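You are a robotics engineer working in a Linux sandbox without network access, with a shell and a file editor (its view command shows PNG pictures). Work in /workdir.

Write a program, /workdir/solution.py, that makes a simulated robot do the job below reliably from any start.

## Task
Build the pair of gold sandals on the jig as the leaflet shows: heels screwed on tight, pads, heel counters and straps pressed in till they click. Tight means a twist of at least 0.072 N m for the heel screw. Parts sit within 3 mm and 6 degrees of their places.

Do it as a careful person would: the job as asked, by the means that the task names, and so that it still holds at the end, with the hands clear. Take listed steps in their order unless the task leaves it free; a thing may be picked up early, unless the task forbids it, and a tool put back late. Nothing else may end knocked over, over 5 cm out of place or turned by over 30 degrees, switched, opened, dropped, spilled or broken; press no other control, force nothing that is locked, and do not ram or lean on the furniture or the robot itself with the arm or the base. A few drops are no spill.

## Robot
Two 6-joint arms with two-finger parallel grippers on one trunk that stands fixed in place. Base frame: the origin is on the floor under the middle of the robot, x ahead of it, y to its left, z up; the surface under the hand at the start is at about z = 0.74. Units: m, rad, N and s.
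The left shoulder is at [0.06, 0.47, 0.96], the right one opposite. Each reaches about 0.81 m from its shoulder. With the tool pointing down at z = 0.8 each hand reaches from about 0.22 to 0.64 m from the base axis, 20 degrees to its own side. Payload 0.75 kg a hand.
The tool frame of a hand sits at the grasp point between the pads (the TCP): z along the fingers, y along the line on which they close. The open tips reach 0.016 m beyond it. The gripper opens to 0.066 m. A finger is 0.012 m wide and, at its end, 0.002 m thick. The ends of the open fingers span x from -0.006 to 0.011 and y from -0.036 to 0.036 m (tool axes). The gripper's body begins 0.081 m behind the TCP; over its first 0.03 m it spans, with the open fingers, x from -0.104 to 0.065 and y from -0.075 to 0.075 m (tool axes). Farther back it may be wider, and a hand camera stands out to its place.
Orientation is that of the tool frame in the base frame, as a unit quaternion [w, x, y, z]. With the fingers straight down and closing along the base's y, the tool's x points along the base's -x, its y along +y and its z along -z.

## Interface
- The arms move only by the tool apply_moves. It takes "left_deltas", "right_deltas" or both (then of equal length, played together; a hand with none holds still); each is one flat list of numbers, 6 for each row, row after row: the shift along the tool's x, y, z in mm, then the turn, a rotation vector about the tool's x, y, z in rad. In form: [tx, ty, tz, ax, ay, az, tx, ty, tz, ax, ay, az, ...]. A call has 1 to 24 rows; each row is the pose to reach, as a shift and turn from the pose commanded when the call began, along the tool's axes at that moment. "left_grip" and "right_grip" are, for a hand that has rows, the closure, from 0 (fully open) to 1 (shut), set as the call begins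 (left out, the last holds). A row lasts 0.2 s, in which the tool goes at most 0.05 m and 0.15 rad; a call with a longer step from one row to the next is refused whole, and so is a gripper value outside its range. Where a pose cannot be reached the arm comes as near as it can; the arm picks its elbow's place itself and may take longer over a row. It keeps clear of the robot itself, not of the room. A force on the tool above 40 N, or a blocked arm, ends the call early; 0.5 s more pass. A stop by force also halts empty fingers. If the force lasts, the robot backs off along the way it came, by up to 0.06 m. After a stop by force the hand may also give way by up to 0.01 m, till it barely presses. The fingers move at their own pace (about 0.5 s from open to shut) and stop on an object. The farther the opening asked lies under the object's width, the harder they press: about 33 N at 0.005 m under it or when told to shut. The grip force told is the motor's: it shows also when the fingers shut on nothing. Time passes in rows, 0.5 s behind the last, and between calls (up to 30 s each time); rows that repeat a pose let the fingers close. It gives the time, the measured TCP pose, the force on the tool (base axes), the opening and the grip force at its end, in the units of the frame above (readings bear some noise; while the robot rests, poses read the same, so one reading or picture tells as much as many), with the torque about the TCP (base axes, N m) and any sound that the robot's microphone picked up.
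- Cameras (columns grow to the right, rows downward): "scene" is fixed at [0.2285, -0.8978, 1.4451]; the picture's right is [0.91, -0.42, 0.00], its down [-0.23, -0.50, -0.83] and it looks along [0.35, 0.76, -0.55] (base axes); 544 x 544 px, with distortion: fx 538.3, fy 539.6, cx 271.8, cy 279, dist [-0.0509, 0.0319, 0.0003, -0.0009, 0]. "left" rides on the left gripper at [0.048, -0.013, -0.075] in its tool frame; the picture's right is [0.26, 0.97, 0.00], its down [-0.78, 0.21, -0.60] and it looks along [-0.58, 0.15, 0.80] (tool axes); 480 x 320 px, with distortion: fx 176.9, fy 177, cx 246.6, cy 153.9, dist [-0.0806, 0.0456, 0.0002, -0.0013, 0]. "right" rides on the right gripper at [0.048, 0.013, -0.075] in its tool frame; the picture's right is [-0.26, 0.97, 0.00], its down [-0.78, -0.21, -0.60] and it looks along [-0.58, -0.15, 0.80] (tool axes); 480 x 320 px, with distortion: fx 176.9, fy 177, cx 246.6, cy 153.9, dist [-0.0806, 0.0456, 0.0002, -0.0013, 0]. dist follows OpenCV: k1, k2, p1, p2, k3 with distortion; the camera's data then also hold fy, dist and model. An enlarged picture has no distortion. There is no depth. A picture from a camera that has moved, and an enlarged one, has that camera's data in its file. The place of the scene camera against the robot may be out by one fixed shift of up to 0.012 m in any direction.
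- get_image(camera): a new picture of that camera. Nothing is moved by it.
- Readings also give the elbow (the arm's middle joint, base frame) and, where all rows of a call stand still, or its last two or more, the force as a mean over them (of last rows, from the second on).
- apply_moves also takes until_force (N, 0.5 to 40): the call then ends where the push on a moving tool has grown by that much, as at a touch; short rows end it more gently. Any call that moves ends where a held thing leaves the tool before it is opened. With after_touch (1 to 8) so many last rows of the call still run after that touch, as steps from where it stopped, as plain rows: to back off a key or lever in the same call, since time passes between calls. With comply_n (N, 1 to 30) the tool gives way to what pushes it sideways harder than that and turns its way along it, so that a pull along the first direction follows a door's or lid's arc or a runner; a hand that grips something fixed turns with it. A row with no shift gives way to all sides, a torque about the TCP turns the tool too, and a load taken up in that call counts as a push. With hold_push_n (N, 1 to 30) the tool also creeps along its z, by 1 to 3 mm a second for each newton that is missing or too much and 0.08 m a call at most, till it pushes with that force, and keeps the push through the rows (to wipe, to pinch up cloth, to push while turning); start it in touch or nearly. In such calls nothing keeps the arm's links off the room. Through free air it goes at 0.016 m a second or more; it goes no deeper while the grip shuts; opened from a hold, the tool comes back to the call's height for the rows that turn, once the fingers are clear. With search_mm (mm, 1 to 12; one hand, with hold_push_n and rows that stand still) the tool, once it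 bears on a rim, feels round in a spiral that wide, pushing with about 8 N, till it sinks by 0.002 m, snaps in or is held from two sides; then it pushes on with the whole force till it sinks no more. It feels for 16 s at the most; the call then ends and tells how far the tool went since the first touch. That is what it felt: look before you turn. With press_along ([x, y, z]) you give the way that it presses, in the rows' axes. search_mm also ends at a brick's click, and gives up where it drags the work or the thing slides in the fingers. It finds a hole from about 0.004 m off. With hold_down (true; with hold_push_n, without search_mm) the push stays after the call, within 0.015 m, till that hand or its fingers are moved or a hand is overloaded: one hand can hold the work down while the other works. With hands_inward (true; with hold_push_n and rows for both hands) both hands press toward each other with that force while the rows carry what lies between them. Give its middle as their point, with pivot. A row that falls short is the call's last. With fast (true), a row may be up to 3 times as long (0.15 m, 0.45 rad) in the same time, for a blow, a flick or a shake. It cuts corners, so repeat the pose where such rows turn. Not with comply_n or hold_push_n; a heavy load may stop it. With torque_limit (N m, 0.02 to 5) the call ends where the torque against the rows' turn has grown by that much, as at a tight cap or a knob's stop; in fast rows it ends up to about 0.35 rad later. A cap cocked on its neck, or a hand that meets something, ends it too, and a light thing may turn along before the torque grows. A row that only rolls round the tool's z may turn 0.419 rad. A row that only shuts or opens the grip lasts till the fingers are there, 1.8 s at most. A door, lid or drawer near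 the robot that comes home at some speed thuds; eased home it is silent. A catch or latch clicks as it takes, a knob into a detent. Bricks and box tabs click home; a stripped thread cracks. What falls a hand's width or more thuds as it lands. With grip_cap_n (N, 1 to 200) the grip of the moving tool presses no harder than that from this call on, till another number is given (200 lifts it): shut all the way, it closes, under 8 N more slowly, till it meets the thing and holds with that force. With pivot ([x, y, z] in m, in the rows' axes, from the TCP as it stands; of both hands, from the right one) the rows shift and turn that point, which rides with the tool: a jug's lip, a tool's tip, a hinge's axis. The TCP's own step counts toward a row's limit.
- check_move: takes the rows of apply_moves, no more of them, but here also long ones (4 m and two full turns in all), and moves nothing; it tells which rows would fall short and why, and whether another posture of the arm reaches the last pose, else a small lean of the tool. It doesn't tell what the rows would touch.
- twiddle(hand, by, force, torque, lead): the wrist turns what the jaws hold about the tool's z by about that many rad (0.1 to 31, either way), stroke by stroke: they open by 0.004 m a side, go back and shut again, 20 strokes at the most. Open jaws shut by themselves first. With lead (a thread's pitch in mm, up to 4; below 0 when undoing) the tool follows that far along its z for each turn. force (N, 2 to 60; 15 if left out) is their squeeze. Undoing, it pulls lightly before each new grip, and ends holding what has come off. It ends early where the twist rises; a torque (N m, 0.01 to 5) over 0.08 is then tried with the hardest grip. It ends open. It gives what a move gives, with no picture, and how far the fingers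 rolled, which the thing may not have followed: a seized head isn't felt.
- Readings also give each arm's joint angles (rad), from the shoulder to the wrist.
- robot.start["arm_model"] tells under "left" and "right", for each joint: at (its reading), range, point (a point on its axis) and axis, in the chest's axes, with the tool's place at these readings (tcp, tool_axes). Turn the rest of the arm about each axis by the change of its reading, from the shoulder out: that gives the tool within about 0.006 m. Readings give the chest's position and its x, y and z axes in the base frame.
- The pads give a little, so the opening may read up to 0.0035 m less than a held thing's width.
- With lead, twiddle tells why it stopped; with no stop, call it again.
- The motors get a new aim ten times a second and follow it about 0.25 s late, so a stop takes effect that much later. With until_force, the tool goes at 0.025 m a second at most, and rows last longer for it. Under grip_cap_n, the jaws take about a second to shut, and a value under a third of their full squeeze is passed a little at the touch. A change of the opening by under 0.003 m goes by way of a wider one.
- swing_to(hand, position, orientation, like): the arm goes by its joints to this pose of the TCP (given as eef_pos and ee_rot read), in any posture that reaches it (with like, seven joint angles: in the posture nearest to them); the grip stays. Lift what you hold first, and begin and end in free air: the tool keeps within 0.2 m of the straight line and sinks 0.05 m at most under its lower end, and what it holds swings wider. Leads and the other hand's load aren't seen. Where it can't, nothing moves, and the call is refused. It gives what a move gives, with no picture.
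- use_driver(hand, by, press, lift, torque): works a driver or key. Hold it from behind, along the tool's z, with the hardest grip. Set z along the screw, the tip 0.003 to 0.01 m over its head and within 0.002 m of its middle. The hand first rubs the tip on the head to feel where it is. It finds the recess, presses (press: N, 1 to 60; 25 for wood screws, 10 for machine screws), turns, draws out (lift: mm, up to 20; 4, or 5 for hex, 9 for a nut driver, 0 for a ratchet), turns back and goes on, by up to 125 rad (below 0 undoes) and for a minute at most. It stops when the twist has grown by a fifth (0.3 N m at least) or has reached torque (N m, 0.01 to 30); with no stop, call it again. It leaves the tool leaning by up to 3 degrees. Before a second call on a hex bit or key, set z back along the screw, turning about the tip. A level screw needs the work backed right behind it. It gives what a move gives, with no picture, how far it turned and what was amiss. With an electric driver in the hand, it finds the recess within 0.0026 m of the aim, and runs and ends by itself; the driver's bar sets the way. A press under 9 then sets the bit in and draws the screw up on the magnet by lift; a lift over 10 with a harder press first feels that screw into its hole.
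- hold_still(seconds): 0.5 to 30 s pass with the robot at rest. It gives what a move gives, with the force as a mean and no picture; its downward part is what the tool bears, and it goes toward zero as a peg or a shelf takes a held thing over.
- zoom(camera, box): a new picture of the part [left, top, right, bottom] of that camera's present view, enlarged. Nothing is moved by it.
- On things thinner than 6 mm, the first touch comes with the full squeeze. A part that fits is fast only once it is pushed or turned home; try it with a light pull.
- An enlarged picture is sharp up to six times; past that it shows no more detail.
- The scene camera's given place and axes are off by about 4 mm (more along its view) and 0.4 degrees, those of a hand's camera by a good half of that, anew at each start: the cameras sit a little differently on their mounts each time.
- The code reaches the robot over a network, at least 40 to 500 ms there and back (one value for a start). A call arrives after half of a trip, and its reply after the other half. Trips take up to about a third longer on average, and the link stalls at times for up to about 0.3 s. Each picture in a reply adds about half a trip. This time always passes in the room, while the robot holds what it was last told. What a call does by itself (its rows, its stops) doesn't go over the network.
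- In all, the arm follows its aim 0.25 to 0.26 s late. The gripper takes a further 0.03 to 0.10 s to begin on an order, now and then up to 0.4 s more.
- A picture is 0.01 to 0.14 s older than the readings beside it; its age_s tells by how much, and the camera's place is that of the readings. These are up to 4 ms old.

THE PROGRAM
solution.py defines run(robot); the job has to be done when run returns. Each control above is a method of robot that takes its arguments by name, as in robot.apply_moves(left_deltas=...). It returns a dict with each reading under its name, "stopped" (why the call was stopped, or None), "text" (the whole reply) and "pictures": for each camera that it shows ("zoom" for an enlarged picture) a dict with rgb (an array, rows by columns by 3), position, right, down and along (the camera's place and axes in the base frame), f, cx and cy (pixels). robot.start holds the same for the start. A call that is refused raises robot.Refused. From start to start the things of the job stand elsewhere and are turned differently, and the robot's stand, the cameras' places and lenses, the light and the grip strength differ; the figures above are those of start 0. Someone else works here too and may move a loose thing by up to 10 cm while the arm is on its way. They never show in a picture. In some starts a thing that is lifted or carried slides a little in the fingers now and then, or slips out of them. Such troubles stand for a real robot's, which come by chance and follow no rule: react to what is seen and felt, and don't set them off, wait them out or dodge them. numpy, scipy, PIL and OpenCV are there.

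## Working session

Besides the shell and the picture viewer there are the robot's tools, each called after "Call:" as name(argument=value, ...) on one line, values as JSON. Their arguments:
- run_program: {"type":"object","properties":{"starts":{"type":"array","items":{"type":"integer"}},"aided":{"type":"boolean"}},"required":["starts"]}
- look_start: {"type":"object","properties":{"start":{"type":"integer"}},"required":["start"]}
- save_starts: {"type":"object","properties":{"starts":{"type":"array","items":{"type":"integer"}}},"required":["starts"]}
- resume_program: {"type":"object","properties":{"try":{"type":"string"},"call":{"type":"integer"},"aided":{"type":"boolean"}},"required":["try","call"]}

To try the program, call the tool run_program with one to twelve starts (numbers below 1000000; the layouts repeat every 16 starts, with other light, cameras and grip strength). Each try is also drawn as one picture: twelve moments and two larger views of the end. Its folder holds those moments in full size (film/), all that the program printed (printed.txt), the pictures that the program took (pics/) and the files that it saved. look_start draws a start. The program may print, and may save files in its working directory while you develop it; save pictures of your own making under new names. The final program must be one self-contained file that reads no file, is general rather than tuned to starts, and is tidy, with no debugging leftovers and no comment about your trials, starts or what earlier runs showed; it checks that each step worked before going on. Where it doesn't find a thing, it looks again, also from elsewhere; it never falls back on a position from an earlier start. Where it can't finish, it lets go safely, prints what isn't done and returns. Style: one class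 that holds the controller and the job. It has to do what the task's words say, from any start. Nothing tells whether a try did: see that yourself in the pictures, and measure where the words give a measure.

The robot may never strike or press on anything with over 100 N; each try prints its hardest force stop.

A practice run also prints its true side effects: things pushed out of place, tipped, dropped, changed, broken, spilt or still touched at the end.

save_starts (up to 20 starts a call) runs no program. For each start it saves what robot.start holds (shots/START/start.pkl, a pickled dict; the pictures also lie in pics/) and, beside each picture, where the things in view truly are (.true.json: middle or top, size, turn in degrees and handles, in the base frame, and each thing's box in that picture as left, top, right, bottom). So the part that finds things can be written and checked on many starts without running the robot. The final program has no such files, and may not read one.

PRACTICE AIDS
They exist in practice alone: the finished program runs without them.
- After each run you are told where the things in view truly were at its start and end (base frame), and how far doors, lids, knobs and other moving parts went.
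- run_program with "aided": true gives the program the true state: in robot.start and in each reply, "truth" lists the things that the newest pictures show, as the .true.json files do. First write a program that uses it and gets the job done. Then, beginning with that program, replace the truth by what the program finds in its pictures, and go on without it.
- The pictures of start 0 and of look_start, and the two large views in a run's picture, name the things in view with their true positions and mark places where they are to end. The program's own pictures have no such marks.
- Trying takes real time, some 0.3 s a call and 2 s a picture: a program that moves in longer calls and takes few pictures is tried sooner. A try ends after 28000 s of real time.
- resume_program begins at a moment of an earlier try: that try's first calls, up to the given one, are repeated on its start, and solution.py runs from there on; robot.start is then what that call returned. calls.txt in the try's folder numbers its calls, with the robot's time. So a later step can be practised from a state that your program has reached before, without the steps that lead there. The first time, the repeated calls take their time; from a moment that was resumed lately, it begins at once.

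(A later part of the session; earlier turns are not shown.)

```bash
cd /workdir; cat src/j_core.py src/l_choose.py
```

```text
# ---------------------------------------------------------------- the controller and the job

PARKED = np.array([-0.3, -0.3, 1.6, 0, 1.75, 0])
TABLE_HEIGHT = 0.74
CRUISING = 0.08
BENCH = ((-0.205, -0.56), (0.42, 0.64))
STEPS = ("heel", "sole", "screw", "pad", "counter", "wide", "bow")
CLICKING = STEPS[3:]
SPECKS = {"screw": 0.004, "pad": 0.014}
# So many mishaps are borne in one step.
PATIENCE = 12
# How far a part that has not clicked may be out: level and in height (mm), in lean and in turn (degrees).
FITS = {"heel": (1.5, 1.2, 2, 2.5), "sole": (2.6, 1.5, 1.5, 2), "screw": (4, 7.5, 25, 180),
        **dict.fromkeys(CLICKING, (2.5, 5, 12, 5))}
# The point between the fingertips that goes onto a screw, and its height between strokes.
SPINDLE, OVER_HEAD = np.array([0.5, 0, 16.2]) * MM, 8 * MM
# The roll at which a stroke of the wrist begins, its longest and its shortest length (rad).
STROKE_START, LONG_STROKE, SHORT_STROKE = -1.7, 4.4, 0.85
# A hand that leans by more than this on a screw would tip the shoe.
TIPPING_LEAN = 4.5 * DEG
# How far a screw sinks for each radian, and by how many it has to be turned till it is down.
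THREAD, RUN_DOWN = 0.8 * MM / (2 * math.pi), 37.5
# Where the left camera looks on its round (x, y), and from where (azimuth, height).
TOUR = ((0, 0.28, 3.14, 1.2), (-0.1, 0.13, 2.2, 1.0), (0, 0, 2.0, 0.6), (-0.12, 0.1, 0.8, 1.1),
        (0.12, 0.3, 1.7, 1.0), (-0.08, 0.38, 0, 1.2), (0, 0.46, -1.5, 1.0), (0.2, 0.42, -2.5, 0.9),
        (0.17, 0.38, 2.6, 1.2))


def make_arm(hand):
    return Record(hand=hand, base=pose(shoulder_of(hand)), bias=np.zeros(15), sightings=[],
                  joints=None, aim=None, aim_known=False, slack=np.zeros((2, 6)),
                  gap=WIDEST, opening=WIDEST, squeeze=0.0, twist=0.0, held=None, task=None)


def make_kind(name, shape, fold, seat, lead, entry, proud=0.0, side=1, top=None):
    """A kind of part, with its grasps and the turns that leave it looking the same.

    In mm: its seat on the shoe, the point of it that goes in first, how far above the seat that
    point enters, how far above the seat the part is let go, and the height at which it is pressed.
    """
    grasps, lead = grasps_for(skinned(shape), pinches(name.split()[-1], side)), np.array(lead) * MM
    return Record(name=name, shape=shape, grasps=grasps, presses=pokes(top) if top else grasps[central(grasps, lead)],
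                  turns=np.array([pose(turn=EZ * angle) for angle in around(fold)]),
                  seat=pose(np.array(seat) * MM), lead=lead, entry=entry * MM, proud=proud * MM)


def make_kinds():
    kinds = [make_kind("heel", heel_shape(), 1, (0, 0, 0), (0, 0, 0), 5.8),
             make_kind("screw", screw_shape(), 48, (0, 0, SEAT_TOP + RUN_DOWN * THREAD / MM), (0, 0, -15), 10.2, 3.2),
             make_kind("pad", pad_shape(), 24, (0, 0, SEAT_TOP + 0.6), (0, 0, 0), 3.5, top=5.4),
             make_kind("counter", counter_shape(), 1, (0, 0, SEAT_TOP), (7, 0, -6), 6.4),
             make_kind("wide", strap_shape("wide"), 2, (124, 0, 8.3), (0, 0, -6), 6.4, top=41.6),
             make_kind("bow", strap_shape("bow"), 2, (168, 0, TOE_TOP), (0, 0, -6), 6.4, top=34.5)]
    kinds += [make_kind(hand + " sole", sole_shape(SIDE[hand]), 1, (0, 0, 0), (14, 0, HEEL_TOP), 5, 0, SIDE[hand])
              for hand in HANDS]
    return {kind.name: kind for kind in kinds}


def rolled(arm):
    """How far the last joint is commanded to be turned, clockwise as seen from the hand."""
    return -SIDE[arm.hand] * arm.aim[5]


def idle(arm):
    return arm.held is None and arm.task is None


def dropped(arm):
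    """Whether the fingers have shut on the place of what they held."""
    return arm.held is not None and arm.gap < 0.8 * MM


def middle_of(part):
    return apply(world(part), part.shape.middle)


def resting(part):
    """A part's pose, raised where it was measured to be sunk into the bench."""
    return shifted(world(part), np.clip(sunk(part) + MM, 0, 3.5 * MM) * EZ)


class Cobbler:
    """Builds the pair of sandals."""

    def __init__(self, robot):
        self.robot = robot
        self.troubles = (RuntimeError, ValueError, IndexError, cv2.error, robot.Refused)
        self.arms = {hand: make_arm(hand) for hand in HANDS}
        self.kinds = make_kinds()
        self.table = node(np.eye(4), shape=table_shape())
        self.board = node(np.eye(4), shape=board_shape())
        self.jig = node(np.eye(4), shape=jig_shape())
        self.driver = node(pose((0.102, -0.378, 0.015), -86.5 * DEG * EY), shape=driver_shape())
        self.leaflet = node(pose((0.18, 0, 0), EY * LEAFLET_LEAN), shape=leaflet_shape(300))
        self.fixed = [self.table, self.board, self.jig, self.driver, self.leaflet]
        self.limbs = Record(fingers=[finger_shape(side) for side in (1, -1)], palm=palm_shape(),
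                            lens=lens_shape(), link=link_shape())
        self.parts = []
        for hand in HANDS:
            self.add_part(hand + " sole", pose(np.array([-76, 180 * SIDE[hand], MAT_TOP]) * MM))
            self.add_part("pad", pose(np.array([-125, 285 * SIDE[hand], 17.7]) * MM))
        self.shoes = {side: {} for side in HANDS}
        self.clicks, self.searches, self.shaken = 0, 0, False
        self.note(robot.start)
        for arm in self.arms.values():
            arm.aim = arm.joints + lag(arm.hand, arm.joints)[0]

    def add_part(self, name, frame):
        """Take note of a part that has been found, for the first time or again."""
        kind = self.kinds[name]
        part = next((part for part in self.parts if part.lost and part.kind is kind), None)
        if part is None:
            part = node(frame, shape=kind.shape, kind=kind, fast=False, missed=[], turned=0.0)
            self.parts.append(part)
        part.local, part.parent, part.lost, part.in_doubt = frame, None, False, False
        return part

    def bodies(self, *but):
        """All things whose places are known, but for some and what rides on them."""
        but += tuple(part for part in self.parts if part.lost)
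        return [body for body in self.fixed + self.parts if not any(among(frame, but) for frame in lineage(body))]

    def known(self, *but):
        return self.bodies(*self.fixed, *but)

    def other(self, arm):
        return self.arms[OTHER[arm.hand]]

    # ------------------------------------------------------------ moving

    def note(self, reply):
        """Take in the readings of a reply."""
        for arm in self.arms.values():
            arm.joints, arm.gap = read_joints(arm.hand, reply), reply[arm.hand + "_finger_gap"]
            arm.squeeze = reply[arm.hand + "_finger_force"]
            arm.twist = -np.dot(reply[arm.hand + "_moment"], forward(arm.hand, arm.joints)[:3, 2])
            if arm.held is not None:
                arm.held.parent.local = tool_at(arm, arm.joints)
        heard = " ".join(line for line in reply["text"].splitlines() if line.startswith("heard"))
        for sound in re.findall("snap|pop", heard):
            self.hear(sound == "snap")
        return reply

    def hear(self, click):
        """A part has clicked in, or popped out again: of those that can have, the nearest to a hand."""
        tips = np.array([apply(tool_at(arm, arm.joints), TIP) for arm in self.arms.values()])
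        parts = [part for part in self.known() if part.kind.name in CLICKING and part.fast != click
                 and abs(middle_of(part)[1]) < SOCKET_Y * MM + 0.015]
        if parts:
            min(parts, key=lambda part: room(level(tips, 0), [part], 1.0)).fast = click
        self.clicks += click

    def send(self, arm, aims, gap=None):
        """Command a run of joint angles, one for each row."""
        poses = [forward(arm.hand, arm.aim)]
        for before, aim in zip([arm.aim] + list(aims), aims):
            shift, turn = apart(forward(arm.hand, aim), poses[-1])
            cuts = int(max(shift / 0.047, turn / 0.142)) + 1
            poses += [forward(arm.hand, joints) for joints in np.linspace(before, aim, cuts + 1)[1:]]
        for first in range(0, len(poses) - 1, 24):
            self.play(arm, inv(poses[first]) @ poses[first + 1:first + 25], gap)
        arm.aim = aims[-1]

    def play(self, arm, rows, gap=None):
        """One call of rows, each a pose as seen from the one commanded now."""
        order = {arm.hand + "_deltas": [float(v) for row in rows for v in (*row[:3, 3] / MM, *rotvec(row))]}
        if gap is not None:
            order[arm.hand + "_grip"] = float(np.clip(1 - gap / WIDEST, 0, 1))
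        reply = self.note(self.robot.apply_moves(**order))
        if reply["stopped"] or "out of reach" in reply["text"]:
            arm.aim, arm.aim_known = arm.joints, False
            raise RuntimeError(reply["stopped"] or "the %s arm fell short" % arm.hand)
        if any(map(dropped, self.arms.values())):
            raise RuntimeError("a part has slipped out of the fingers")

    def roll(self, arm, by):
        """Turn the last joint alone, clockwise as seen from the hand."""
        self.play(arm, [pose(turn=EZ * angle) for angle in np.linspace(0, by, int(abs(by) / 0.41) + 2)[1:]])
        arm.aim = arm.aim - SIDE[arm.hand] * by * np.eye(6)[5]

    def swing(self, arm, joints):
        """Go by the joints through free air. This also makes the commanded pose known again."""
        aim = joints + lag(arm.hand, joints)[0]
        tool = shifted(forward(arm.hand, aim), shoulder_of(arm.hand))
        x, y, z, w = Rotation.from_matrix(tool[:3, :3]).as_quat().tolist()
        self.note(self.robot.swing_to(hand=arm.hand, position=tool[:3, 3].tolist(),
                                      orientation=[w, x, y, z], like=np.insert(aim, 2, 0).tolist()))
        arm.aim, arm.aim_known = aim, True

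    def follow(self, arm, path, pace, gap=None, force=None, point=None):
        """Take the joints along a path, leading each by its sag and friction; pace is m a row.

        With a force, the tool bears on a point with it all the while.
        """
        path = np.vstack([arm.joints, path])
        tools = [forward(arm.hand, joints) for joints in path]
        strides = np.array([apart(a, b) for a, b in zip(tools, tools[1:])]) / (pace, min(8 * pace, 0.125))
        gone = np.r_[0, np.cumsum(strides.max(1) + 1e-9)]
        speeds = np.r_[0.5, np.ones(int(gone[-1])), 0.5, 0.25] if gone[-1] > 1 else np.ones(1)
        marks = np.r_[0, np.cumsum(speeds)] * gone[-1] / speeds.sum()
        rows = np.array([np.interp(marks, gone, column) for column in path.T]).T
        aims, way = [], np.zeros(6)
        for before, joints in zip(rows, rows[1:]):
            way = np.clip(way + (joints - before) / 0.0006, -1, 1)
            sag, friction = lag(arm.hand, joints)
            middle = joints + sag + arm.slack.mean(0) + (0 if force is None else leaning(arm, joints, force, point))
            aims.append(middle + way * (friction + (arm.slack[1] - arm.slack[0]) / 2))
        self.send(arm, aims + [aims[-1], middle], gap)
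        short, run = path[-1] - arm.joints, rows[-1] - rows[max(len(rows) - 4, 0)]
        if np.abs(short).max() < 0.03 and arm.aim_known and arm.joints[2] > STEADY_ELBOW and force is None:
            for k, sign in enumerate((-1, 1)):
                arm.slack[k] += 0.35 * np.clip(short, -0.008, 0.008) * (way == sign) * (run * sign > 0.008)

    def line(self, arm, start, goal):
        """Joints along the straight line between two tool poses."""
        step = offset(goal, start)
        count = int(np.linalg.norm(step * (1, 1, 1, 0.2, 0.2, 0.2)) / 0.008) + 2
        return joints_for(arm, np.array([nudged(start, step * k) for k in np.linspace(0, 1, count)]))

    def glide(self, arm, goal, pace=0.01, gap=None):
        self.follow(arm, self.line(arm, tool_at(arm, arm.joints), goal)[1:], pace, gap)

    def settle(self, arm, goal, within, point=TIP, tries=12):
        """Correct the tool till a point of it is within so many mm (level, height) of its goal.

        The joints stick and slip, so those that are nearly right are left alone, and each try asks less.
        """
        for done in range(tries):
            wrong = self.miss(arm, goal, point)[:3] / MM
            if np.all((np.hypot(*wrong[:2]), abs(wrong[2])) < np.multiply(within, 1 + 0.13 * done)):
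                return
            if np.abs(wrong).max() > 4:
                self.glide(arm, goal, 0.004)
            else:
                change = small_move(arm, self.miss(arm, goal, point), point)
                self.follow(arm, [arm.joints + change * (np.abs(change) > FINEST_STEP)], 0.004)

    def nudge(self, arm, step, point):
        self.send(arm, [arm.aim + small_move(arm, step, point)])

    def miss(self, arm, goal, point):
        """The step that would take a point of the tool, and its axes, to their goal."""
        return offset(goal @ pose(point), tool_at(arm, arm.joints) @ pose(point))

    def grip(self, arm, gap):
        self.send(arm, [arm.aim] * (3 if gap else 5), gap)

    def push(self, arm, force, point):
        """Lean down on a point of the work with so many newtons."""
        lead = leaning(arm, arm.joints, -force * EZ, point)
        sag, friction = lag(arm.hand, arm.joints)
        aim = arm.joints + sag + arm.slack.mean(0) + lead + np.clip(3 * lead, -0.7 * friction, 0.7 * friction)
        self.send(arm, list(np.linspace(arm.aim, aim, 3)[1:]))

    def creep(self, arm, goal, point, gate, depth):
        """Lower the tool to a goal in small steps, keeping a point of it over its place.

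        It slows down at the height of the gate, where the fit begins, and ends at the given
        height, at a click, or where it sinks no more. Gives the height that is left.
        """
        sag, friction = lag(arm.hand, arm.joints)
        way = joints_for(arm, shifted(tool_at(arm, arm.joints), -2 * MM * EZ)) - arm.joints
        lead = np.clip(way / 0.001, -1, 1) * 0.8 * (friction + (arm.slack[1] - arm.slack[0]) / 2)
        self.send(arm, list(np.linspace(arm.aim, arm.joints + sag + arm.slack.mean(0) + lead, 4)[1:]))
        clicks, stalled, most = self.clicks, 0.0, np.repeat([1.5 * MM, 0.01], 3)
        for _ in range(45):
            wrong = self.miss(arm, goal, point)
            height = -wrong[2]
            if height < depth or self.clicks > clicks or stalled > (4.5 if height < gate + 2 * MM else 10) * MM:
                break
            step = np.clip(0.7 * wrong, -most, most) * (0.3 if height < gate - 1.5 * MM else 1)
            step[2] = -np.clip(0.3 * abs(height - gate), 0.8 * MM, 2.5 * MM)
            if 0 < height - gate < 2.5 * MM and np.hypot(*wrong[:2]) > 0.55 * MM:
                step[2] = -0.25 * MM
            self.nudge(arm, step, point)
            gained = height + self.miss(arm, goal, point)[2]
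            stalled = max(stalled - step[2] - gained, 0) * (0.6 if gained > 0.5 * MM else 1)
        return height

    def clearance(self, arm, balls, enough):
        """The least room that balls on an arm have from things, from the other arm and from the trunk."""
        other = self.other(arm)
        return np.array([room(balls, self.bodies(arm.held), enough).min(),
                         between(balls, arm_balls(other, other.joints)).min(), off_trunk(arm, balls).min()])

    def raised(self, arm, joints, height):
        """The joints with the tool lifted to a height, and drawn in where the arm is stretched."""
        tool = tool_at(arm, joints)
        rise = max(height - tool[2, 3], 0)
        inward = unit((arm.base[:3, 3] - tool[:3, 3]) * (1, 1, 0))
        options = joints_for(arm, np.array([shifted(tool, rise * (EZ + k * inward)) for k in (0, 0.3, 0.7)]))
        return np.clip(options[np.argmax(np.minimum(leeway(options), 0.05))], JOINT_LOW - 0.1, JOINT_HIGH + 0.1)

    def route(self, arm, goal):
        """The lowest clear path of joints to the goal, or None. Only its ends dip among the parts."""
        ends = np.array([arm_balls(arm, joints) for joints in (arm.joints, goal)])
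        wanted = np.clip(self.clearance(arm, ends, 0.025) - 3 * MM, (-np.inf, 0.015, -0.03), (0.02, 0.035, 0))
        for detour, height in itertools.product((0, 0.35, 0.7, 1), (0, 0.11, 0.15, 0.2, 0.28)):
            corners = [arm.joints, self.raised(arm, arm.joints, height), self.raised(arm, goal, height), goal]
            if detour:
                corners[2:2] = [c + detour * (PARKED - c) * (1, 1, 1, 1, 1, 0) for c in corners[1:3]]
            path = np.vstack([np.linspace(a, b, 2 + int(np.abs((b - a) * (5, 5, 4, 2, 2, 1)).max() / 0.15))[1:]
                              for a, b in zip(corners, corners[1:])])
            balls = np.array([arm_balls(arm, joints) for joints in path])
            away = np.linalg.norm(balls[:, None, 0, :2] - ends[:, 0, :2], axis=-1)
            floor = np.minimum((lowest(ends) - 0.012 + 0.7 * away).min(1), CRUISING)
            if np.all(lowest(balls) > floor) and np.all(self.clearance(arm, balls, 0.025) > wanted):
                return path
        return None

    def travel(self, arm, goal, gap=None):
        """Go through free air to a tool pose; an idle other arm makes way if it has to."""
        path = self.route(arm, joints_for(arm, goal))
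        if path is None and idle(self.other(arm)):
            self.park(self.other(arm))
            path = self.route(arm, joints_for(arm, goal))
        if path is None:
            raise RuntimeError("no clear way for the %s arm" % arm.hand)
        self.follow(arm, path, 0.04 if arm.held is None else 0.025, gap)

    def park(self, arm):
        path = self.route(arm, PARKED) if np.abs(arm.joints - PARKED).max() > 0.05 else None
        if path is not None:
            self.follow(arm, path, 0.04)

    def approach(self, arm, before, goal, gap=None):
        """Travel to a pose from which the tool will go on to a goal; an idle other arm keeps away."""
        other = self.other(arm)
        balls = np.array([arm_balls(arm, joints_for(arm, tool)) for tool in (before, goal)])
        if idle(other) and between(balls, arm_balls(other, other.joints)).min() < 0.045:
            self.park(other)
        self.travel(arm, before, gap)

    def back_off(self, arm, distance=0.045):
        """Draw the open fingers out along their length."""
        path = self.line(arm, tool_at(arm, arm.joints), tool_at(arm, arm.joints) @ pose(-distance * EZ))
        self.follow(arm, path[1:3], 0.004)
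        self.follow(arm, path[3:], 0.015)

    # ------------------------------------------------------------ planning

    def goal_costs(self, arm, part, grasps, goal):
        """For each grasp, the cost of putting the part in with it, and the part's best pose for that."""
        frames = shifted(goal, (part.kind.proud + (len(grasps) == 1) * 2 * MM) * EZ) @ part.kind.turns
        if len(frames) > 2:
            best = np.argmin(strain(arm, frames[:, None] @ grasps.tool)
                             + 0.08 * np.abs(joints_for(arm, frames[:, None] @ grasps.tool)[..., 5]), 0)
            turned = holds(part.kind.turns[best] @ grasps.tool, grasps.width, grasps.opening, grasps.cost)
            cost = effort(arm, turned, frames[:1], self.bodies(part))[0]
        else:
            cost = effort(arm, grasps, frames, self.bodies(part))
            best, cost = cost.argmin(0), cost.min(0)
        return cost, goal @ part.kind.turns[best]

    def plan(self, part, goal):
        """The cheapest run of grasps, passed from hand to hand, that takes a part to its goal.

        Gives its cost and, for each grasp, the arm, the grasp and where the part is when taken.
        Where there is none, the cost is infinite and the run merely picks the part up.
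        """
        grasps, bodies, holder = part.kind.grasps, self.bodies(part), self.holder(part)
        riders = [other for other in self.known() if other.parent is part]
        if holder is not None:
            grasps = np.concatenate([self.present_grasp(holder), grasps]).view(np.recarray)
        own = grasps.cost + sum(1.5 * alike(grasps, tool) for tool in part.missed)
        ends, picks, pool = {}, {}, assorted(grasps, own, 160, 0.55)
        for hand, arm in self.arms.items():
            ends[hand], picks[hand] = self.goal_costs(arm, part, grasps, goal)[0], own + np.inf
            if holder is None:
                picks[hand] = own + effort(arm, grasps, resting(part)[None], bodies + riders)[0]
            elif holder is arm:
                picks[hand][0], ends[hand][0] = 0, self.goal_costs(arm, part, grasps[:1], goal)[0][0]
            for cost, count in ((picks[hand] + ends[hand], 1), (picks[hand], 16), (own + ends[hand], 24)):
                pool += assorted(grasps, cost, count, 0.4)
        pool, queue, seen, order = np.unique(pool), [], set(), itertools.count()

        def consider(cost, run):
            hand, k, _ = run[-1]
            least = cost + min(ends[hand][k], PASS_COST + 1 + min(ends[OTHER[hand]].min(), PASS_COST + 1))
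            if least < np.inf and (hand, k) not in seen:
                heapq.heappush(queue, (least, next(order), cost, run))

        for hand, k in itertools.product(HANDS, pool):
            consider(picks[hand][k], [(hand, k, world(part))])
        hand = min(HANDS, key=lambda hand: picks[hand].min())
        best = (np.inf, [(hand, picks[hand].argmin(), world(part))] if picks[hand].min() < np.inf else [])
        while queue and queue[0][0] < best[0] - 0.5:
            cost, run = heapq.heappop(queue)[2:]
            hand, k, frame = run[-1]
            if (hand, k) in seen:
                continue
            if frame is None:
                more, frame = meeting(self.arms[OTHER[hand]], grasps[[run[-2][1]]], self.arms[hand], grasps[[k]], bodies)
                consider(cost + more, run[:-1] + [(hand, k, frame)])
                continue
            seen.add((hand, k))
            if cost + ends[hand][k] < best[0]:
                best = (cost + ends[hand][k], run)
            for j, more in zip(pool, jostling(grasps[[k]], grasps[pool], own[pool])):
                consider(cost + PASS_COST + more, run + [(OTHER[hand], j, None)])
        return best[0], [(self.arms[hand], grasps[[k]], frame) for hand, k, frame in best[1]]

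    def holder(self, part):
        return next((arm for arm in self.arms.values() if arm.held is part), None)

    def present_grasp(self, arm):
        return holds([inv(arm.held.local)], [arm.gap], [arm.opening], [0.0])

    def seat(self, step, side):
        """Where the part of a step belongs, going by the parts under it as they were measured."""
        shoe, frame = self.shoes[side], pose(np.array([SOCKET_X, SIDE[side] * SOCKET_Y, JIG_TOP]) * MM)
        if step == "sole" and "screw" not in shoe:
            dowel = self.kinds[side + " sole"].lead
            return shifted(frame, (apply(world(shoe["heel"]), dowel) - apply(frame, dowel)) * (1, 1, 0))
        return frame if step in ("heel", "sole") else world(shoe["sole"]) @ self.kinds[step].seat

    def spare(self, step):
        """The parts for a step that are not in a shoe, the left before the right."""
        used = [part for shoe in self.shoes.values() for part in shoe.values()]
        return sorted((part for part in self.known() if part.kind.name.endswith(step) and not among(part, used)),
                      key=lambda part: (part.kind.name, -middle_of(part)[1]))

    def choose(self, step, sides):
        """Of the shoes that still need this step, the one to do first and the loose part for it."""
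        parts = self.spare(step)
        if len(parts) < len(sides):
            raise RuntimeError("a part is missing: " + step)
        best = (np.inf, [(sides[0], parts[0], 0.0, [])])
        for order in (parts, parts[::-1])[:len(sides) // 2 * (1 if step == "sole" else 2)]:
            if best[0] > 2 * PASS_COST:
                jobs = [(side, part, *self.plan(part, self.seat(step, side))) for side, part in zip(sides, order)]
                best = min(best, (sum(min(job[2], 99) for job in jobs), jobs), key=lambda pair: pair[0])
        # A part in the hand goes first, then one that an arm has to carry across the other shoe.
        return max(best[1], key=lambda job: (self.holder(job[1]) is not None, bool(job[3]),
                                             bool(job[3]) and job[3][-1][0].hand != job[0]))[:2]
```

```bash
cd /workdir; cat src/k_see.py; cat exp/go.py; cat exp/inject.txt
```

```text
    # ------------------------------------------------------------ looking

    def blinds(self, arm, joints):
        """The arm's parts, as things that block a view."""
        tool = tool_at(arm, joints)
        shoulder, _, elbow, wrist = apply(shifted(arm.base, arm.bias[12:]),
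                                          chain(arm.hand, joints + arm.bias[:6])[2][:4])
        return ([node(tool @ pose(EY * side * arm.gap / 2), shape=shape)
                 for side, shape in zip((1, -1), self.limbs.fingers)]
                + [node(tool, shape=self.limbs.palm), node(tool @ mount_of(arm), shape=self.limbs.lens)]
                + [node(pose(a, facing(unit(b - a), EY + 0.1 * EX)), shape=self.limbs.link)
                   for a, b in ((shoulder, elbow), (elbow, wrist))])

    def snap(self, arm, point=None, radius=0.0):
        """A picture from a hand's camera: all of it, or enlarged round a point."""
        camera = tool_at(arm, arm.joints) @ mount_of(arm)
        lens = self.robot.start["pictures"][arm.hand]
        size = np.array(lens["rgb"].shape[1::-1])
        middle = half = size / 2
        if point is not None:
            seen = apply(inv(camera), point)
            scale = lens["f"] / max(seen[2], 0.02)
            half = half * np.clip(radius * scale / half[1], 1 / 6, 1)
            middle = np.clip(seen[:2] * scale * 0.985 + (lens["cx"], lens["cy"]), half, size - half)
        box = [int(v) for v in np.round(np.r_[middle - half, middle + half])]
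        picture = self.robot.zoom(camera=arm.hand, box=box)["pictures"]["zoom"]
        view = make_view(picture, node(camera), self.blinds(self.other(arm), self.other(arm).joints))
        view.blinds += [node(inv(camera) @ own.local, view.camera, own.shape) for own in self.blinds(arm, arm.joints)]
        view.joints = arm.joints
        balance(view, self.bodies())
        return view

    def lock_on(self, view, pivot, sigma):
        """Move a view's camera till the colours of the board lie where the picture shows them."""
        grid = np.stack(np.meshgrid(np.arange(-0.195, 0.2, 0.012), np.arange(-0.47, 0.47, 0.012)), -1)
        rays = unit(level(grid.reshape(-1, 2), 0) - 5 * EZ)
        depth, paint, _ = cast(5 * EZ, rays, self.bodies())
        plain = np.isin(paint, (TABLE, MAT, JIG, WHITE, WOOD, CREAM))
        step = search_pose(view, 5 * EZ + rays[plain] * depth[plain, None], paint[plain], pivot, sigma)
        view.camera.local = inv(nudged(pose(pivot), step) @ pose(-pivot)) @ view.camera.local
        balance(view, self.bodies())

    def find_board(self):
        """Place the board against the robot, roughly, with the scene camera."""
        height, width = self.robot.start["pictures"]["scene"]["rgb"].shape[:2]
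        picture = self.robot.zoom(camera="scene", box=[0, 0, width, height])["pictures"]["zoom"]
        camera = pose(picture["position"], facing(unit(picture["along"]), picture["down"]))
        view = make_view(picture, node(shifted(camera, -TABLE_HEIGHT * EZ)))
        grid = np.stack(np.meshgrid(np.arange(0.1, 0.9, 0.01), np.arange(-0.7, 0.7, 0.01)), -1)
        grid = level(grid.reshape(-1, 2), 0)
        green = lookup(paint_maps(view, [MAT], 1)[0], project(view, grid)[0]) > 0.6
        if green.sum() < 300:
            raise RuntimeError("the kit's board is not in sight")
        view.camera.local = shifted(view.camera.local, -np.percentile(grid[green], (3, 97), 0).mean(0))
        self.lock_on(view, np.zeros(3), (0.03, 0.04, 1e-4, 1e-4, 1e-4, 0.1))
        fit([view], self.landmarks(), self.bodies(), [loose(view.camera, spread((25, 25, 5), (0.3, 0.3, 1.5)))])
        for arm in self.arms.values():
            base = view.camera.local @ inv(camera)
            middle, turn = inv(base)[:3, 3], rot(EZ * rotvec(base)[2])
            arm.base = pose(turn @ (shoulder_of(arm.hand) - (*middle[:2], TABLE_HEIGHT)), turn)

    def landmarks(self):
        return [self.board, self.jig] + [p for p in self.known() if p.kind.name.endswith("sole") and not p.parent]

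    def survey(self, arm):
        """A whole picture, from which the arm also learns how far out its readings are."""
        view = self.snap(arm)
        known = len(arm.sightings)
        if known < 2:
            self.lock_on(view, tool_at(arm, arm.joints)[:3, 3], [0.012] * 3 + [0.05] * 3)
        result = fit([view], self.landmarks(), self.bodies(), [loose(view.camera, spread(10, 3) if known < 4 else spread(2, 0.6))],
                     (10, 5, 4) if known < 4 else (5, 4))
        if result.found.sum() > 200:
            doubt = 4 * result.covariance[0] + np.linalg.inv(spread(0.3, 0.08))
            arm.sightings.append((arm.joints, view.camera.local, np.linalg.inv(doubt)))
            calibrate(arm)
        return view

    def look_from(self, arm, point, azimuth, height, distance):
        """Bring the camera as near as can be to this way of looking at a point."""
        wanted = heading(azimuth) * math.cos(height) + EZ * math.sin(height)
        tool = self.viewpoint(arm, point, lambda towards, far: 20 * abs(far - distance) - 10 * towards @ wanted)
        if tool is not None:
            self.travel(arm, tool, WIDEST)
        return tool is not None

    def scan(self, arm, stops):
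        """From each of these ways of looking, a whole picture and its four quarters enlarged."""
        wholes, quarters = [], []
        for x, y, azimuth, height in stops:
            if self.look_from(arm, (x, y, 0.03), azimuth, height, 0.25 if len(arm.sightings) > 2 else 0.31):
                wholes.append(self.survey(arm))
                eye, rays = sight(wholes[-1], wholes[-1].size * list(itertools.product((0.25, 0.75), repeat=2)))
                quarters += [self.snap(arm, point, 0.46 * project(wholes[-1], point)[1]) for point in eye + rays]
            for view in wholes + quarters:
                view.smooth, view.camera.local = None, tool_at(arm, view.joints) @ mount_of(arm)
        return wholes, quarters

    def viewpoint(self, arm, points, liking, subject=None):
        """The best tool pose from which the camera sees these points, or None.

        liking(towards, distance) is the cost of looking from each direction and distance.
        """
        points = np.reshape(points, (-1, 3))
        azimuth, height, distance, roll = (v.ravel() for v in np.meshgrid(
            around(24), np.arange(15, 90, 14) * DEG, (0.16, 0.2, 0.25, 0.31, 0.38, 0.46), around(16)))
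        towards = np.c_[np.cos(azimuth) * np.cos(height), np.sin(azimuth) * np.cos(height), np.sin(height)]
        cameras = np.tile(np.eye(4), (len(roll), 1, 1))
        cameras[:, :3, 3] = points.mean(0) + towards * distance[:, None]
        cameras[:, :3, :3] = (facing(-towards, -EZ) @ Rotation.from_rotvec(np.outer(roll, EZ)).as_matrix()
                              @ rot(-0.35 * EX))
        tools = cameras @ inv(mount_of(arm))
        joints = joints_for(arm, tools)
        cost = liking(towards, distance) + 0.25 * np.abs(joints - arm.joints).max(1)
        good = np.flatnonzero((leeway(joints) > 0.08) & (cost < np.inf))
        hands = carried(tools[good], hand_balls(WIDEST))
        good = good[(lowest(hands) > CRUISING) & (off_trunk(arm, hands) > 0.02)]
        other, best = self.other(arm), (np.inf, None)
        around_it = self.bodies(subject) + self.blinds(other, other.joints)
        for k in good[np.argsort(cost[good])][:400]:
            if cost[k] > best[0]:
                break
            things, arms, _ = self.clearance(arm, arm_balls(arm, joints[k]), 0.03)
            if things > 0.025 and arms > 0.045:
                eye = cameras[k, :3, 3]
                depth = cast(eye, unit(points - eye), around_it + self.blinds(arm, joints[k])[:2])[0]
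                hidden = np.mean(depth < np.linalg.norm(points - eye, axis=1) - 3 * MM)
                if cost[k] + 4 * hidden < best[0] and self.route(arm, joints[k]) is not None:
                    best = (cost[k] + 4 * hidden, tools[k])
        return best[1]

    def inspect(self, point, radius, count, subject=None, seen=()):
        """Enlarged pictures of a place from different sides, also from those in seen."""
        points = point + 0.4 * radius * np.array([0 * EX, EX, -EX, EY, -EY])
        views, seen = [], list(seen)

        def liking(towards, distance):
            again = sum(np.maximum(towards @ way, 0) ** 2 + 0.4 * (towards[:, :2] @ way[:2]) ** 2 for way in seen)
            return 5 * abs(towards[:, 2] - 0.65) + 8 * np.maximum(distance, 3.2 * radius - distance) + 2.5 * again

        for arm in self.free_arms(point):
            while len(views) < count:
                tool = self.viewpoint(arm, points, liking, subject)
                if tool is None:
                    break
                self.travel(arm, tool, WIDEST)
                views.append(self.snap(arm, point, radius))
                seen.append(unit(views[-1].camera.local[:3, 3] - point))
        return views

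    def free_arms(self, point):
        """The arms that hold nothing, the nearer to a point first; the other gets out of its way."""
        arms = sorted((arm for arm in self.arms.values() if arm.held is None),
                      key=lambda arm: np.linalg.norm(arm.base[:3, 3] - point))
        if len(arms) > 1 and np.linalg.norm((tool_at(arms[1], arms[1].joints)[:3, 3] - point)[:2]) < 0.25:
            self.park(arms[1])
        return arms

    def watch(self, arm, points, subject):
        """Bring the other hand's camera to look across this arm's work. Gives the arms that see it."""
        other = self.other(arm)
        own = unit((tool_at(arm, arm.joints) @ mount_of(arm))[:3, 3] - points.mean(0))
        tool = None if other.held is not None else self.viewpoint(
            other, points, lambda towards, far: 5 * abs(towards[:, 2] - 0.45) + 6 * far + 3 * (towards @ own) ** 2, subject)
        if tool is None:
            return [arm]
        self.travel(other, tool, WIDEST)
        return [arm, other]

    def measure(self, views, part, doubt=(3, 6), marks=(), reaches=(16, 8, 4)):
        """Fit a part to pictures, and to the marks in them. Gives the share of its outline found."""
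        free = [loose(part, spread(*doubt))]
        free += [loose(mark, spread((0.7, 0.7, 0.2), (0.2, 0.2, 0.5))) for mark in marks if among(mark, self.parts)]
        free += [loose(view.camera, spread(1, 0.15) if marks else spread(0.4, 0.08)) for view in views]
        result = fit(views, [part, *marks], self.bodies(), free, reaches)
        share = result.found[0] / (result.shown[0] + 8)
        if share < SEEN:
            for item in free:
                item.frame.local = item.about
        return share

    def glance(self, arms, part):
        return [self.snap(arm, middle_of(part), part.shape.radius + 0.01) for arm in arms]

    # ------------------------------------------------------------ finding

    def missing(self):
        """The kinds of which a part has yet to be found."""
        return [kind for name, kind in self.kinds.items()
                if sum(part.kind is kind for part in self.known()) < (1 if "sole" in name else 2)]

    def guesses(self, point, kinds):
        """Poses near a point that a part of these kinds may well have: its last, or that of an open seat."""
        step, sides = self.undone()[0]
        found = [(part.kind, world(part)) for part in self.parts if part.lost and among(part.kind, kinds)]
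        found += [(kind, self.seat(step, side)) for side in sides for kind in kinds if kind.name == step]
        return [(kind, frame) for kind, frame in found if np.linalg.norm(apply(frame, kind.shape.middle) - point) < 0.03]

    def examine(self, point, kinds):
        """Look closely at a place, and take note of a part of these kinds if one lies there."""
        views = self.inspect(point, 0.011 + 1.2 * max(kind.shape.radius for kind in kinds), 3)
        found = recognise(views, self.bodies(), kinds, point, self.guesses(point, kinds)) if len(views) > 1 else None
        if found is not None and found.share > RECOGNISED and not any(
                np.linalg.norm(middle_of(part) - middle_of(found)) < 6 * MM
                for part in self.known() if part.kind is found.kind):
            return self.add_part(found.kind.name, found.local)
        return None

    def comb(self, views, low, high):
        """Examine the places at which pictures of a stretch of the bench hint at missing parts."""
        votes, empty, count = poll(views, self.bodies(), low, high), [], len(self.known())
        for _ in range(16):
            kinds = [kind for kind in self.missing() if kind.name not in SPECKS]
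            points = [point for point in lumps(votes, self.bodies())
                      if all(np.linalg.norm(point - other) > 0.015 for other in empty)]
            if not kinds or not points:
                break
            point = min(points, key=lambda point: room(level([point], 0), self.known(), 0.03) < 0.022)
            if self.examine(point, kinds) is None:
                empty.append(point)
        for kind in (kind for kind in self.missing() if kind.name in SPECKS):
            if len(self.known()) > count:
                votes = poll(views, self.bodies(), low, high)
            for point in specks(votes, SPECKS[kind.name])[:14]:
                if among(kind, self.missing()):
                    self.examine(point, [kind])

    def search_bench(self):
        """Look over the whole bench for the leaflet and for all parts that are missing, each time from elsewhere."""
        wholes, quarters = [], []
        for arm in filter(idle, self.arms.values()):
            side = SIDE[arm.hand]
            views = self.scan(arm, [(x, side * y, side * (azimuth + 1.1 * self.searches), height)
                                    for x, y, azimuth, height in TOUR])
            wholes, quarters = wholes + views[0], quarters + views[1]
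            self.park(arm)
        frame = None if self.searches else find_leaflet(wholes, self.bodies(self.leaflet))
        if frame is not None:
            self.leaflet.local, self.leaflet.shape = frame, leaflet_shape(220)
        self.searches += 1
        self.comb(quarters, *BENCH)

    def find_again(self, part):
        """Look for a part where it was last, and then round about."""
        point, part.lost, part.in_doubt = middle_of(part), True, False
        if self.examine(point, [part.kind]) is None:
            stops = [(*point[:2], azimuth, 1.0) for azimuth in around(4)]
            self.comb(self.scan(self.free_arms(point)[0], stops)[1], *np.clip(point[:2] + [[-0.16], [0.16]], *BENCH))

    def look_over(self, side):
        """See that a shoe still stands in its place; if not, its sole counts as loose, with all that is on it."""
        sole = self.shoes[side]["sole"]
        for count in (2, 3):
            views = self.inspect(middle_of(sole), 0.14, count, sole)
            sole.in_doubt = self.measure(views, sole, (3, 3), [self.jig], (24, 14, 8, 4)) < SEEN
            if not sole.in_doubt and self.accept(sole, "sole", side, 1.5):
                return
        self.shoes[side].pop("sole").fast = False
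# full job with logging to log.txt, checkpoints (ck_N.pkl, N = call number) and overlays (v/N_*.jpg). args: [ck=path] [upto=step] [most=mishaps]
from lab import *
import traceback
np.set_printoptions(precision=1)
ARGS=[]
SC=np.repeat([1e3,1/DEG],3)
class Stop(Exception): pass
class G(Lab):
    def say(s,*a): print('#%d t%.0f'%(s.robot.n,s.robot.last['clock']),*a,flush=True)
    def pic(s,tag,views,targets):
        os.makedirs('v',exist_ok=True); cv2.imwrite('v/%d_%s.jpg'%(s.robot.n,tag.replace(' ','')),np.hstack([cv2.resize(draw(v,targets,s.bodies(),spacing=5),(480,320)) for v in views]))
    def measure(s,views,part,*a,**k):
        old=world(part); r=super().measure(views,part,*a,**k); s.say('   meas',sys._getframe(1).f_code.co_name,len(views),'%.2f'%r,offset(world(part),old)*SC); s.pic(part.kind.name,views,[part]+list(a[1] if len(a)>1 else [])); return r
    def inspect(s,*a,**k): s.lastviews=super().inspect(*a,**k); return s.lastviews
    def examine(s,point,kinds):
        p=super().examine(point,kinds); s.say(' examine',(point*1e3).round(),p and (p.kind.name,(world(p)[:3,3]*1e3).round(),'up %.2f'%world(p)[2,2]))
        if s.lastviews: s.pic('ex',s.lastviews,[p] if p else [])
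        s.lastviews=None; return p
    def plan(s,part,goal):
        c,run=super().plan(part,goal); s.say('  plan',part.kind.name,'%.1f'%c,'>'.join('%s%.0f/t%.0f'%(a.hand[0],g.width[0]*1e3,np.arccos(np.clip(-g.tool[0,2,2],-1,1))/DEG) for a,g,f in run)); return c,run
    def pinch_part(s,a,p,g):
        try: super().pinch_part(a,p,g)
        finally: s.say('  pinch',a.hand,p.kind.name,'gap %.1f of %.1f'%(a.gap*1e3,g.width[0]*1e3),a.squeeze,s.miss(a,world(p)@g.tool[0],TIP)[:3]*1e3)
    def nudge(s,a,step,pt):
        super().nudge(a,step,pt); m=-s.miss(a,s.cg,pt)*1e3; s.cl.append('(%.1f %.1f %.1f|%.0f)'%(*m[:3],s.robot.last[a.hand+'_contact_force'][2]))
    def creep(s,a,goal,*k):
        s.cg,s.cl=goal,[]
        try: return super().creep(a,goal,*k)
        finally: s.say('  creep',len(s.cl),''.join(s.cl[-9:]))
    def push(s,a,F,pt):
        T=tool_at(a,a.joints); super().push(a,F,pt)
        if F>1: s.say('   push',F,-s.miss(a,T,TIP)[:3]*1e3,s.robot.last[a.hand+'_contact_force'])
    def gauge(s,arms,part,step,side,*k):
        seat=super().gauge(arms,part,step,side,*k)
        if k: s.say('  sits',step,side,offset(world(part),seat)*SC,part.fast,s.near(part.kind.name,part))
        return seat
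    def advance(s):
        step,sides=s.undone()[0]; s.lastviews=None
        s.say('STEP',step,sides); s.save(str(s.robot.n))
        if step==s.opt().get('upto'): raise Stop
        super().advance()
    def approach(s,a,before,goal,gap=None):
        k=a.held is not None and a.held.kind.name.split()[-1]
        if k in G.inject and sys._getframe(1).f_code.co_name=='insert':
            f=G.inject.pop(k); path=s.route(a,joints_for(a,before))
            if path is not None:
                s.follow(a,path[:max(int(len(path)*f),1)],.025); s.say('INJECT',k,middle_of(a.held)*1e3); s.grip(a,WIDEST); s.grip(a,0)
        super().approach(a,before,goal,gap)
    def steady(s,a,side):
        if not G.inject.get('nosteady'): super().steady(a,side); s.say('  steady',a.task)
    def look_over(s,side):
        p=s.shoes[side]['sole']; super().look_over(side); s.say('  over',side,offset(world(p),s.seat('sole',side))*SC,p.fast,s.near(p.kind.name,p))
    def snap(s,*a):
        if time.time()-G.t0>float(s.opt().get('real',4400)): s.say('TIMEOUT'); raise Stop
        return super().snap(*a)
    inject={}; t0=time.time()
    def near(s,name,part): return min(s.tr(name)+[([999]*3,0,0)],key=lambda t:np.linalg.norm(t[0]-middle_of(part)*1e3))
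    def opt(s): return dict(a.split('=') for a in ARGS)
    def mishap(s):
        s.say('MISHAP',[f.name for f in traceback.extract_tb(sys.exc_info()[2])][1:]); G.bad.append('#%d %s'%(s.robot.n,str(sys.exc_info()[1])[:60])); s.lastviews=None; s.save(str(s.robot.n))
        if len(G.bad)>=int(s.opt().get('most',12)): raise Stop
    bad=[]
def run(robot):
    out=sys.stdout; sys.stdout=open('log.txt','w',1); s=G(robot); s.B=truths(int(os.getcwd().split('start')[-1].split('_')[0]))[0]; t=time.time()
    G.inject=eval(open('/workdir/exp/inject.txt').read()).get(int(os.getcwd().split('start')[-1].split('_')[0]),{})
    if 'ck' in s.opt():
        e=s.load('/workdir/runs/'+s.opt()['ck']); s.start_up=lambda:0
    try: s.run()
    except Stop: pass
    except Exception: traceback.print_exc(file=sys.stdout); print(traceback.format_exc()[-400:],file=out)
    finally: sys.stdout=out; print('left',s.undone()[:1],'|'.join(G.bad)[:500],'cpu %.0f real %.0f'%(time.process_time(),time.time()-t)); pickle.dump(s.robot.log,open('log.pkl','wb'))
{63:dict(nosteady=1),49:dict(heel=.5,pad=.7,bow=.6),52:dict(sole=.4,counter=.8,screw=.5),58:dict(screw=.85,wide=.7,pad=.3),61:dict(heel=.8,counter=.4,bow=.9)}
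```

```bash
cd /workdir/runs; for r in 49 52 58 61; do echo == $r; grep -n -A3 "INJECT" 059_start$r/log.txt | cut -c1-170; done; cat ../exp/bw.py; cat ../exp/strokes.py
```

```text
== 49
21:#203 t313 INJECT heel [145.2 115.1 111.1]
22-Mishap: a part has slipped out of the fingers
23-#205 t317 MISHAP ['advance', 'advance', 'insert', 'approach', 'grip', 'send', 'play']
24-#211 t326  examine [146. 115.  21.] ('heel', array([134., 114.,  26.]), 'up 0.31')
== 52
== 58
230:#1263 t1610 INJECT pad [-98.2 222.  106.5]
231-Mishap: a part has slipped out of the fingers
232-#1265 t1613 MISHAP ['advance', 'advance', 'insert', 'approach', 'grip', 'send', 'play']
233-#1271 t1627    meas look_over 2 0.89 [ 1.3  0.1  0.2  0.4  0.1 -0. ]
--
296:#1461 t1990 INJECT wide [  4.3  87.7 107. ]
297-Mishap: a part has slipped out of the fingers
298-#1463 t1994 MISHAP ['advance', 'advance', 'insert', 'approach', 'grip', 'send', 'play']
299-#1468 t2003    meas look_over 2 0.88 [ 0.8  0.8 -0.4 -0.2 -0.1 -0.7]
== 61
21:#220 t399 INJECT heel [-31.6 -23.5 166.4]
22-   #221 apply_moves: heard: thud
23-Mishap: a part has slipped out of the fingers
24-#222 t403 MISHAP ['advance', 'advance', 'insert', 'approach', 'grip', 'send', 'play']
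from re_ import *
np.set_printoptions(precision=2,suppress=True)
def table(r,p,side,step,n=7):
    g=p.kind.grasps; G=r.seat(step,side); R=[]
    for a in r.arms.values():
        for F in G@p.kind.turns[:2]:
            T=F@g.tool; q=joints_for(a,T); ok=np.flatnonzero(leeway(q)>-.04)
            if not len(ok): continue
            cl=np.min([room(b+(0,0,0,.15)*b,r.bodies(p),.006) for b in [carried(F,hands_on(g[ok],g.opening[ok],back)) for back in (0,.015,.04)]],0)
            e=effort(a,g[ok],F[None],r.bodies(p))[0]
            R+=[(e[i]+g.cost[k],a.hand[0],g.width[k]*1e3,g.cost[k],cl[i]*1e3,q[k,1:5],T[k,:3,2],(apply(T[k],TIP)-G[:3,3])*1e3) for i,k in enumerate(ok)]
    R.sort(key=lambda x:x[0])
    for x in R[:2*n:2]: print('%.1f %s w%.1f own %.1f clear %.1f'%x[:5],*x[5:])
    print('-- reach ok'); R=[x for x in R if x[5][0]<1.2 and x[5][1]>.45]; R.sort(key=lambda x:-x[4])
    for x in R[:2*n:2]: print('%.1f %s w%.1f own %.1f clear %.1f'%x[:5],*x[5:])
if __name__=='__main__':
    r=Re(sys.argv[1]); r.at(int(sys.argv[2])); print([(a.base[:3,3]+a.bias[12:])*1e3 for a in r.arms.values()]); table(r,r.spare('bow')[0],sys.argv[3],'bow')
import sys,re,glob
for f in sys.argv[1:]:
    o=[];off=''
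    for l in open('/workdir/runs/%s/log.txt'%f):
        m=re.match(r'\s+([\d.]+) (\S+) ([\d.]+) \(\[(.*)\], (\S+), (\d+)\) \((\S+), (\d+)\)',l)
        if m: o.append('%.0f%s%s'%(float(m[7])+90,"'"*int(m[6]),'' if 6<float(m[3])<11 else 'X')); last=m
        elif l.strip().startswith('alike'): o.append('<%s>'%l.split()[1][1:])
        elif 'stopped' in l and l.startswith('   #'): o.append('STOP')
        elif 'STEP' in l and o:
            if len(o)>3: print(f[-2:],last[4].split(', ')[1],last[1],' '.join(o))
            o=[]
```

```bash
cd /workdir/exp; python strokes.py 059_start61 059_start49 2>&1 | cut -c1-260 | head -60
```

```text
61 -56 41.2 -2 0' 0X 0' 1 2 1 1' 0 0 0 <.98> 0 <.92>
61 57 42.1 -1 -3 -3 -3 -4' -4 -4 -6' -5' -5' <.69> -5' <.72> -5' <.91>
49 57 42.1 -3 -3 -3 -3 -2 -2 -2 -3 -3 -3 <.99> -3' <.63> -3' <.99>
49 -55 41.2 0' -2' 0 1' 1 -1 1 -1 -1 -1 <.98> -1 <.92>
```

```bash
cd /workdir/runs; grep -n "STEP" 059_start61/log.txt | head -14; awk '/STEP screw/{c++} c==4' 059_start61/log.txt | grep -v "meas" | head -42 | cut -c1-200; tail -30 059_start61/printed.txt | cut -c1-200 | head -5
```

```text
14:#207 t369 STEP heel ['left', 'right']
27:#261 t470 STEP heel ['left', 'right']
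42:#307 t546 STEP heel ['left']
53:#354 t612 STEP sole ['left', 'right']
65:#400 t678 STEP sole ['right']
75:#446 t743 STEP screw ['left', 'right']
87:#483 t811 STEP screw ['left', 'right']
146:#819 t1235 STEP screw ['left']
156:#860 t1302 STEP screw ['left']
216:#1175 t1704 STEP pad ['left', 'right']
228:#1210 t1770 STEP pad ['right']
238:#1244 t1830 STEP counter ['left', 'right']
250:#1284 t1902 STEP counter ['right']
260:#1327 t1973 STEP wide ['left', 'right']
#860 t1302 STEP screw ['left']
      lean 0
#881 t1334   creep 11 (-1.2 1.2 2.5|1)(-0.4 -0.6 2.0|2)(0.0 -0.4 1.8|2)(-0.0 -0.1 1.5|1)(-0.0 -0.1 1.5|1)(-0.1 -0.2 1.5|3)(0.5 -0.6 1.4|8)(0.8 -0.9 1.5|13)(0.6 -0.4 1.6|6)
      off 0.1 0.7
      4.4 0.013 8.0 ([-76, 55, 69], -67.0, 0) (-91.0, 0)
#903 t1362   creep 11 (-0.3 0.4 4.1|2)(-0.3 0.5 3.8|2)(-0.7 1.2 1.6|3)(-0.7 1.1 1.6|4)(-0.1 0.4 1.8|3)(0.4 -0.5 2.0|6)(0.6 -0.9 2.0|8)(0.7 -1.0 2.0|8)(0.7 -1.0 2.0|6)
      off -0.2 1.2
      8.8 0.076 7.8 ([-76, 56, 68], 44.0, 0) (-93.0, 1)
#927 t1391   creep 13 (0.0 -0.7 2.2|1)(-0.6 -0.7 2.2|1)(0.1 0.1 1.9|0)(0.0 0.1 1.9|4)(0.1 0.2 1.9|4)(0.1 0.1 1.8|5)(0.2 0.1 1.8|5)(0.2 0.2 1.8|7)(0.2 -0.1 1.9|8)
      off 0.1 0.2
      13.2 0.076 7.9 ([-76, 56, 67], 154.0, 0) (-93.0, 0)
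#949 t1418   creep 11 (-0.9 1.6 2.7|2)(-0.0 0.5 2.2|0)(0.0 0.4 1.9|3)(0.1 0.2 1.9|2)(0.3 -0.0 1.9|3)(0.2 -0.4 2.1|4)(0.4 -0.8 2.0|5)(0.7 -1.1 1.7|8)(0.9 -1.4 1.7|10)
      off -0.3 1.6
      17.6 0.047 7.6 ([-76, 56, 67], -97.0, 0) (-93.0, 0)
#971 t1445   creep 11 (0.2 -0.4 5.2|3)(-0.1 0.2 3.1|2)(-0.0 0.5 2.1|2)(-0.0 0.5 2.0|5)(0.1 -0.3 1.8|14)(0.7 -0.8 1.8|14)(0.7 -0.8 1.8|12)(0.6 -0.6 1.9|8)(0.4 -0.3 1.9|7)
      off 0.1 0.4
      22.0 0.084 7.6 ([-76, 56, 67], 14.0, 1) (-94.0, 1)
#999 t1478   creep 17 (-0.6 0.9 2.2|3)(-0.5 0.8 2.0|5)(-0.5 0.7 2.0|4)(-0.5 0.5 2.1|4)(-0.5 0.3 1.9|3)(-0.5 0.1 1.9|4)(-0.2 -0.4 2.1|6)(0.2 -2.1 2.1|14)(0.3 -1.9 2.1|10)
      off -1.1 1.6
      26.4 0.007 7.9 ([-76, 56, 66], 124.0, 0) (-94.0, 0)
#1021 t1506   creep 11 (-1.6 1.3 2.3|0)(0.7 0.4 2.1|2)(0.9 0.2 2.0|1)(0.8 0.2 1.9|4)(0.8 0.2 1.9|6)(0.8 0.1 1.9|6)(0.7 -0.1 1.9|7)(0.8 -0.0 2.0|6)(0.5 -0.1 2.1|5)
      off 0.3 0.5
      30.8 0.054 8.0 ([-76, 56, 65], -128.0, 0) (-94.0, 0)
#1048 t1538   creep 16 (-0.1 0.5 2.1|5)(-0.1 0.0 2.1|5)(0.4 -0.8 2.0|7)(0.6 -1.0 2.0|11)(0.6 -1.2 1.9|8)(0.6 -1.1 2.1|7)(0.6 -1.1 2.1|8)(0.6 -1.0 2.0|9)(0.5 -0.9 1.9|8)
      off -0.3 0.9
      35.2 0.051 7.8 ([-76, 56, 65], -14.0, 1) (-96.0, 0)
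#1075 t1570   creep 16 (0.9 -0.6 2.1|7)(0.8 -0.6 2.1|7)(0.8 -0.5 2.1|7)(0.8 -0.5 2.1|9)(0.7 -0.4 2.0|9)(0.6 -0.4 2.0|8)(0.6 -0.3 2.0|8)(0.2 0.2 2.1|5)(-0.1 0.2 2.1|5)
      off 0.1 -0.3
      39.5 0.103 7.8 ([-76, 57, 64], 130.0, 1) (-95.0, 1)
#1100 t1601   creep 14 (-0.2 0.7 2.2|3)(0.4 0.3 2.0|2)(0.4 0.2 2.0|2)(0.5 -0.1 2.0|3)(0.5 -0.4 2.0|5)(0.6 -0.5 1.9|7)(1.0 -1.2 1.7|10)(1.2 -1.6 1.7|13)(1.2 -1.6 1.7|14)
      off -0.2 2.0
      40.4 0.131 7.8 ([-76, 56, 64], 116.0, 1) (-95.0, 1)
      alike 0.69
#1127 t1630   creep 15 (-0.6 -0.3 2.3|1)(0.4 0.5 2.1|2)(0.4 0.5 2.0|6)(0.4 0.4 1.9|7)(0.4 0.3 1.9|7)(0.5 0.2 1.8|8)(0.6 -0.1 1.9|10)(0.7 -0.3 2.0|11)(0.8 -0.3 2.0|7)
      off 0.3 0.8
      41.2 0.081 7.6 ([-76, 57, 64], 104.0, 1) (-95.0, 1)
      alike 0.72
#1149 t1654   creep 11 (-1.2 1.2 2.2|0)(0.8 0.4 2.2|1)(0.9 0.3 2.2|0)(1.9 -1.2 1.9|9)(1.7 -0.9 1.8|7)(1.6 -0.8 1.8|8)(1.3 -0.7 1.8|9)(1.2 -0.6 1.8|10)(0.9 -0.8 2.0|9)
      off 0.1 1.2
      42.1 0.050 8.0 ([-76, 57, 64], 97.0, 1) (-95.0, 1)
      alike 0.91
#1163 t1670   sits screw left [ 0.7  0.6 -4.8 -0.7  0.4 -0. ] False ([-76, 56, 64], 97.0, 0)
left [] #222 a part has slipped out of the fingers cpu 153 real 3416
```

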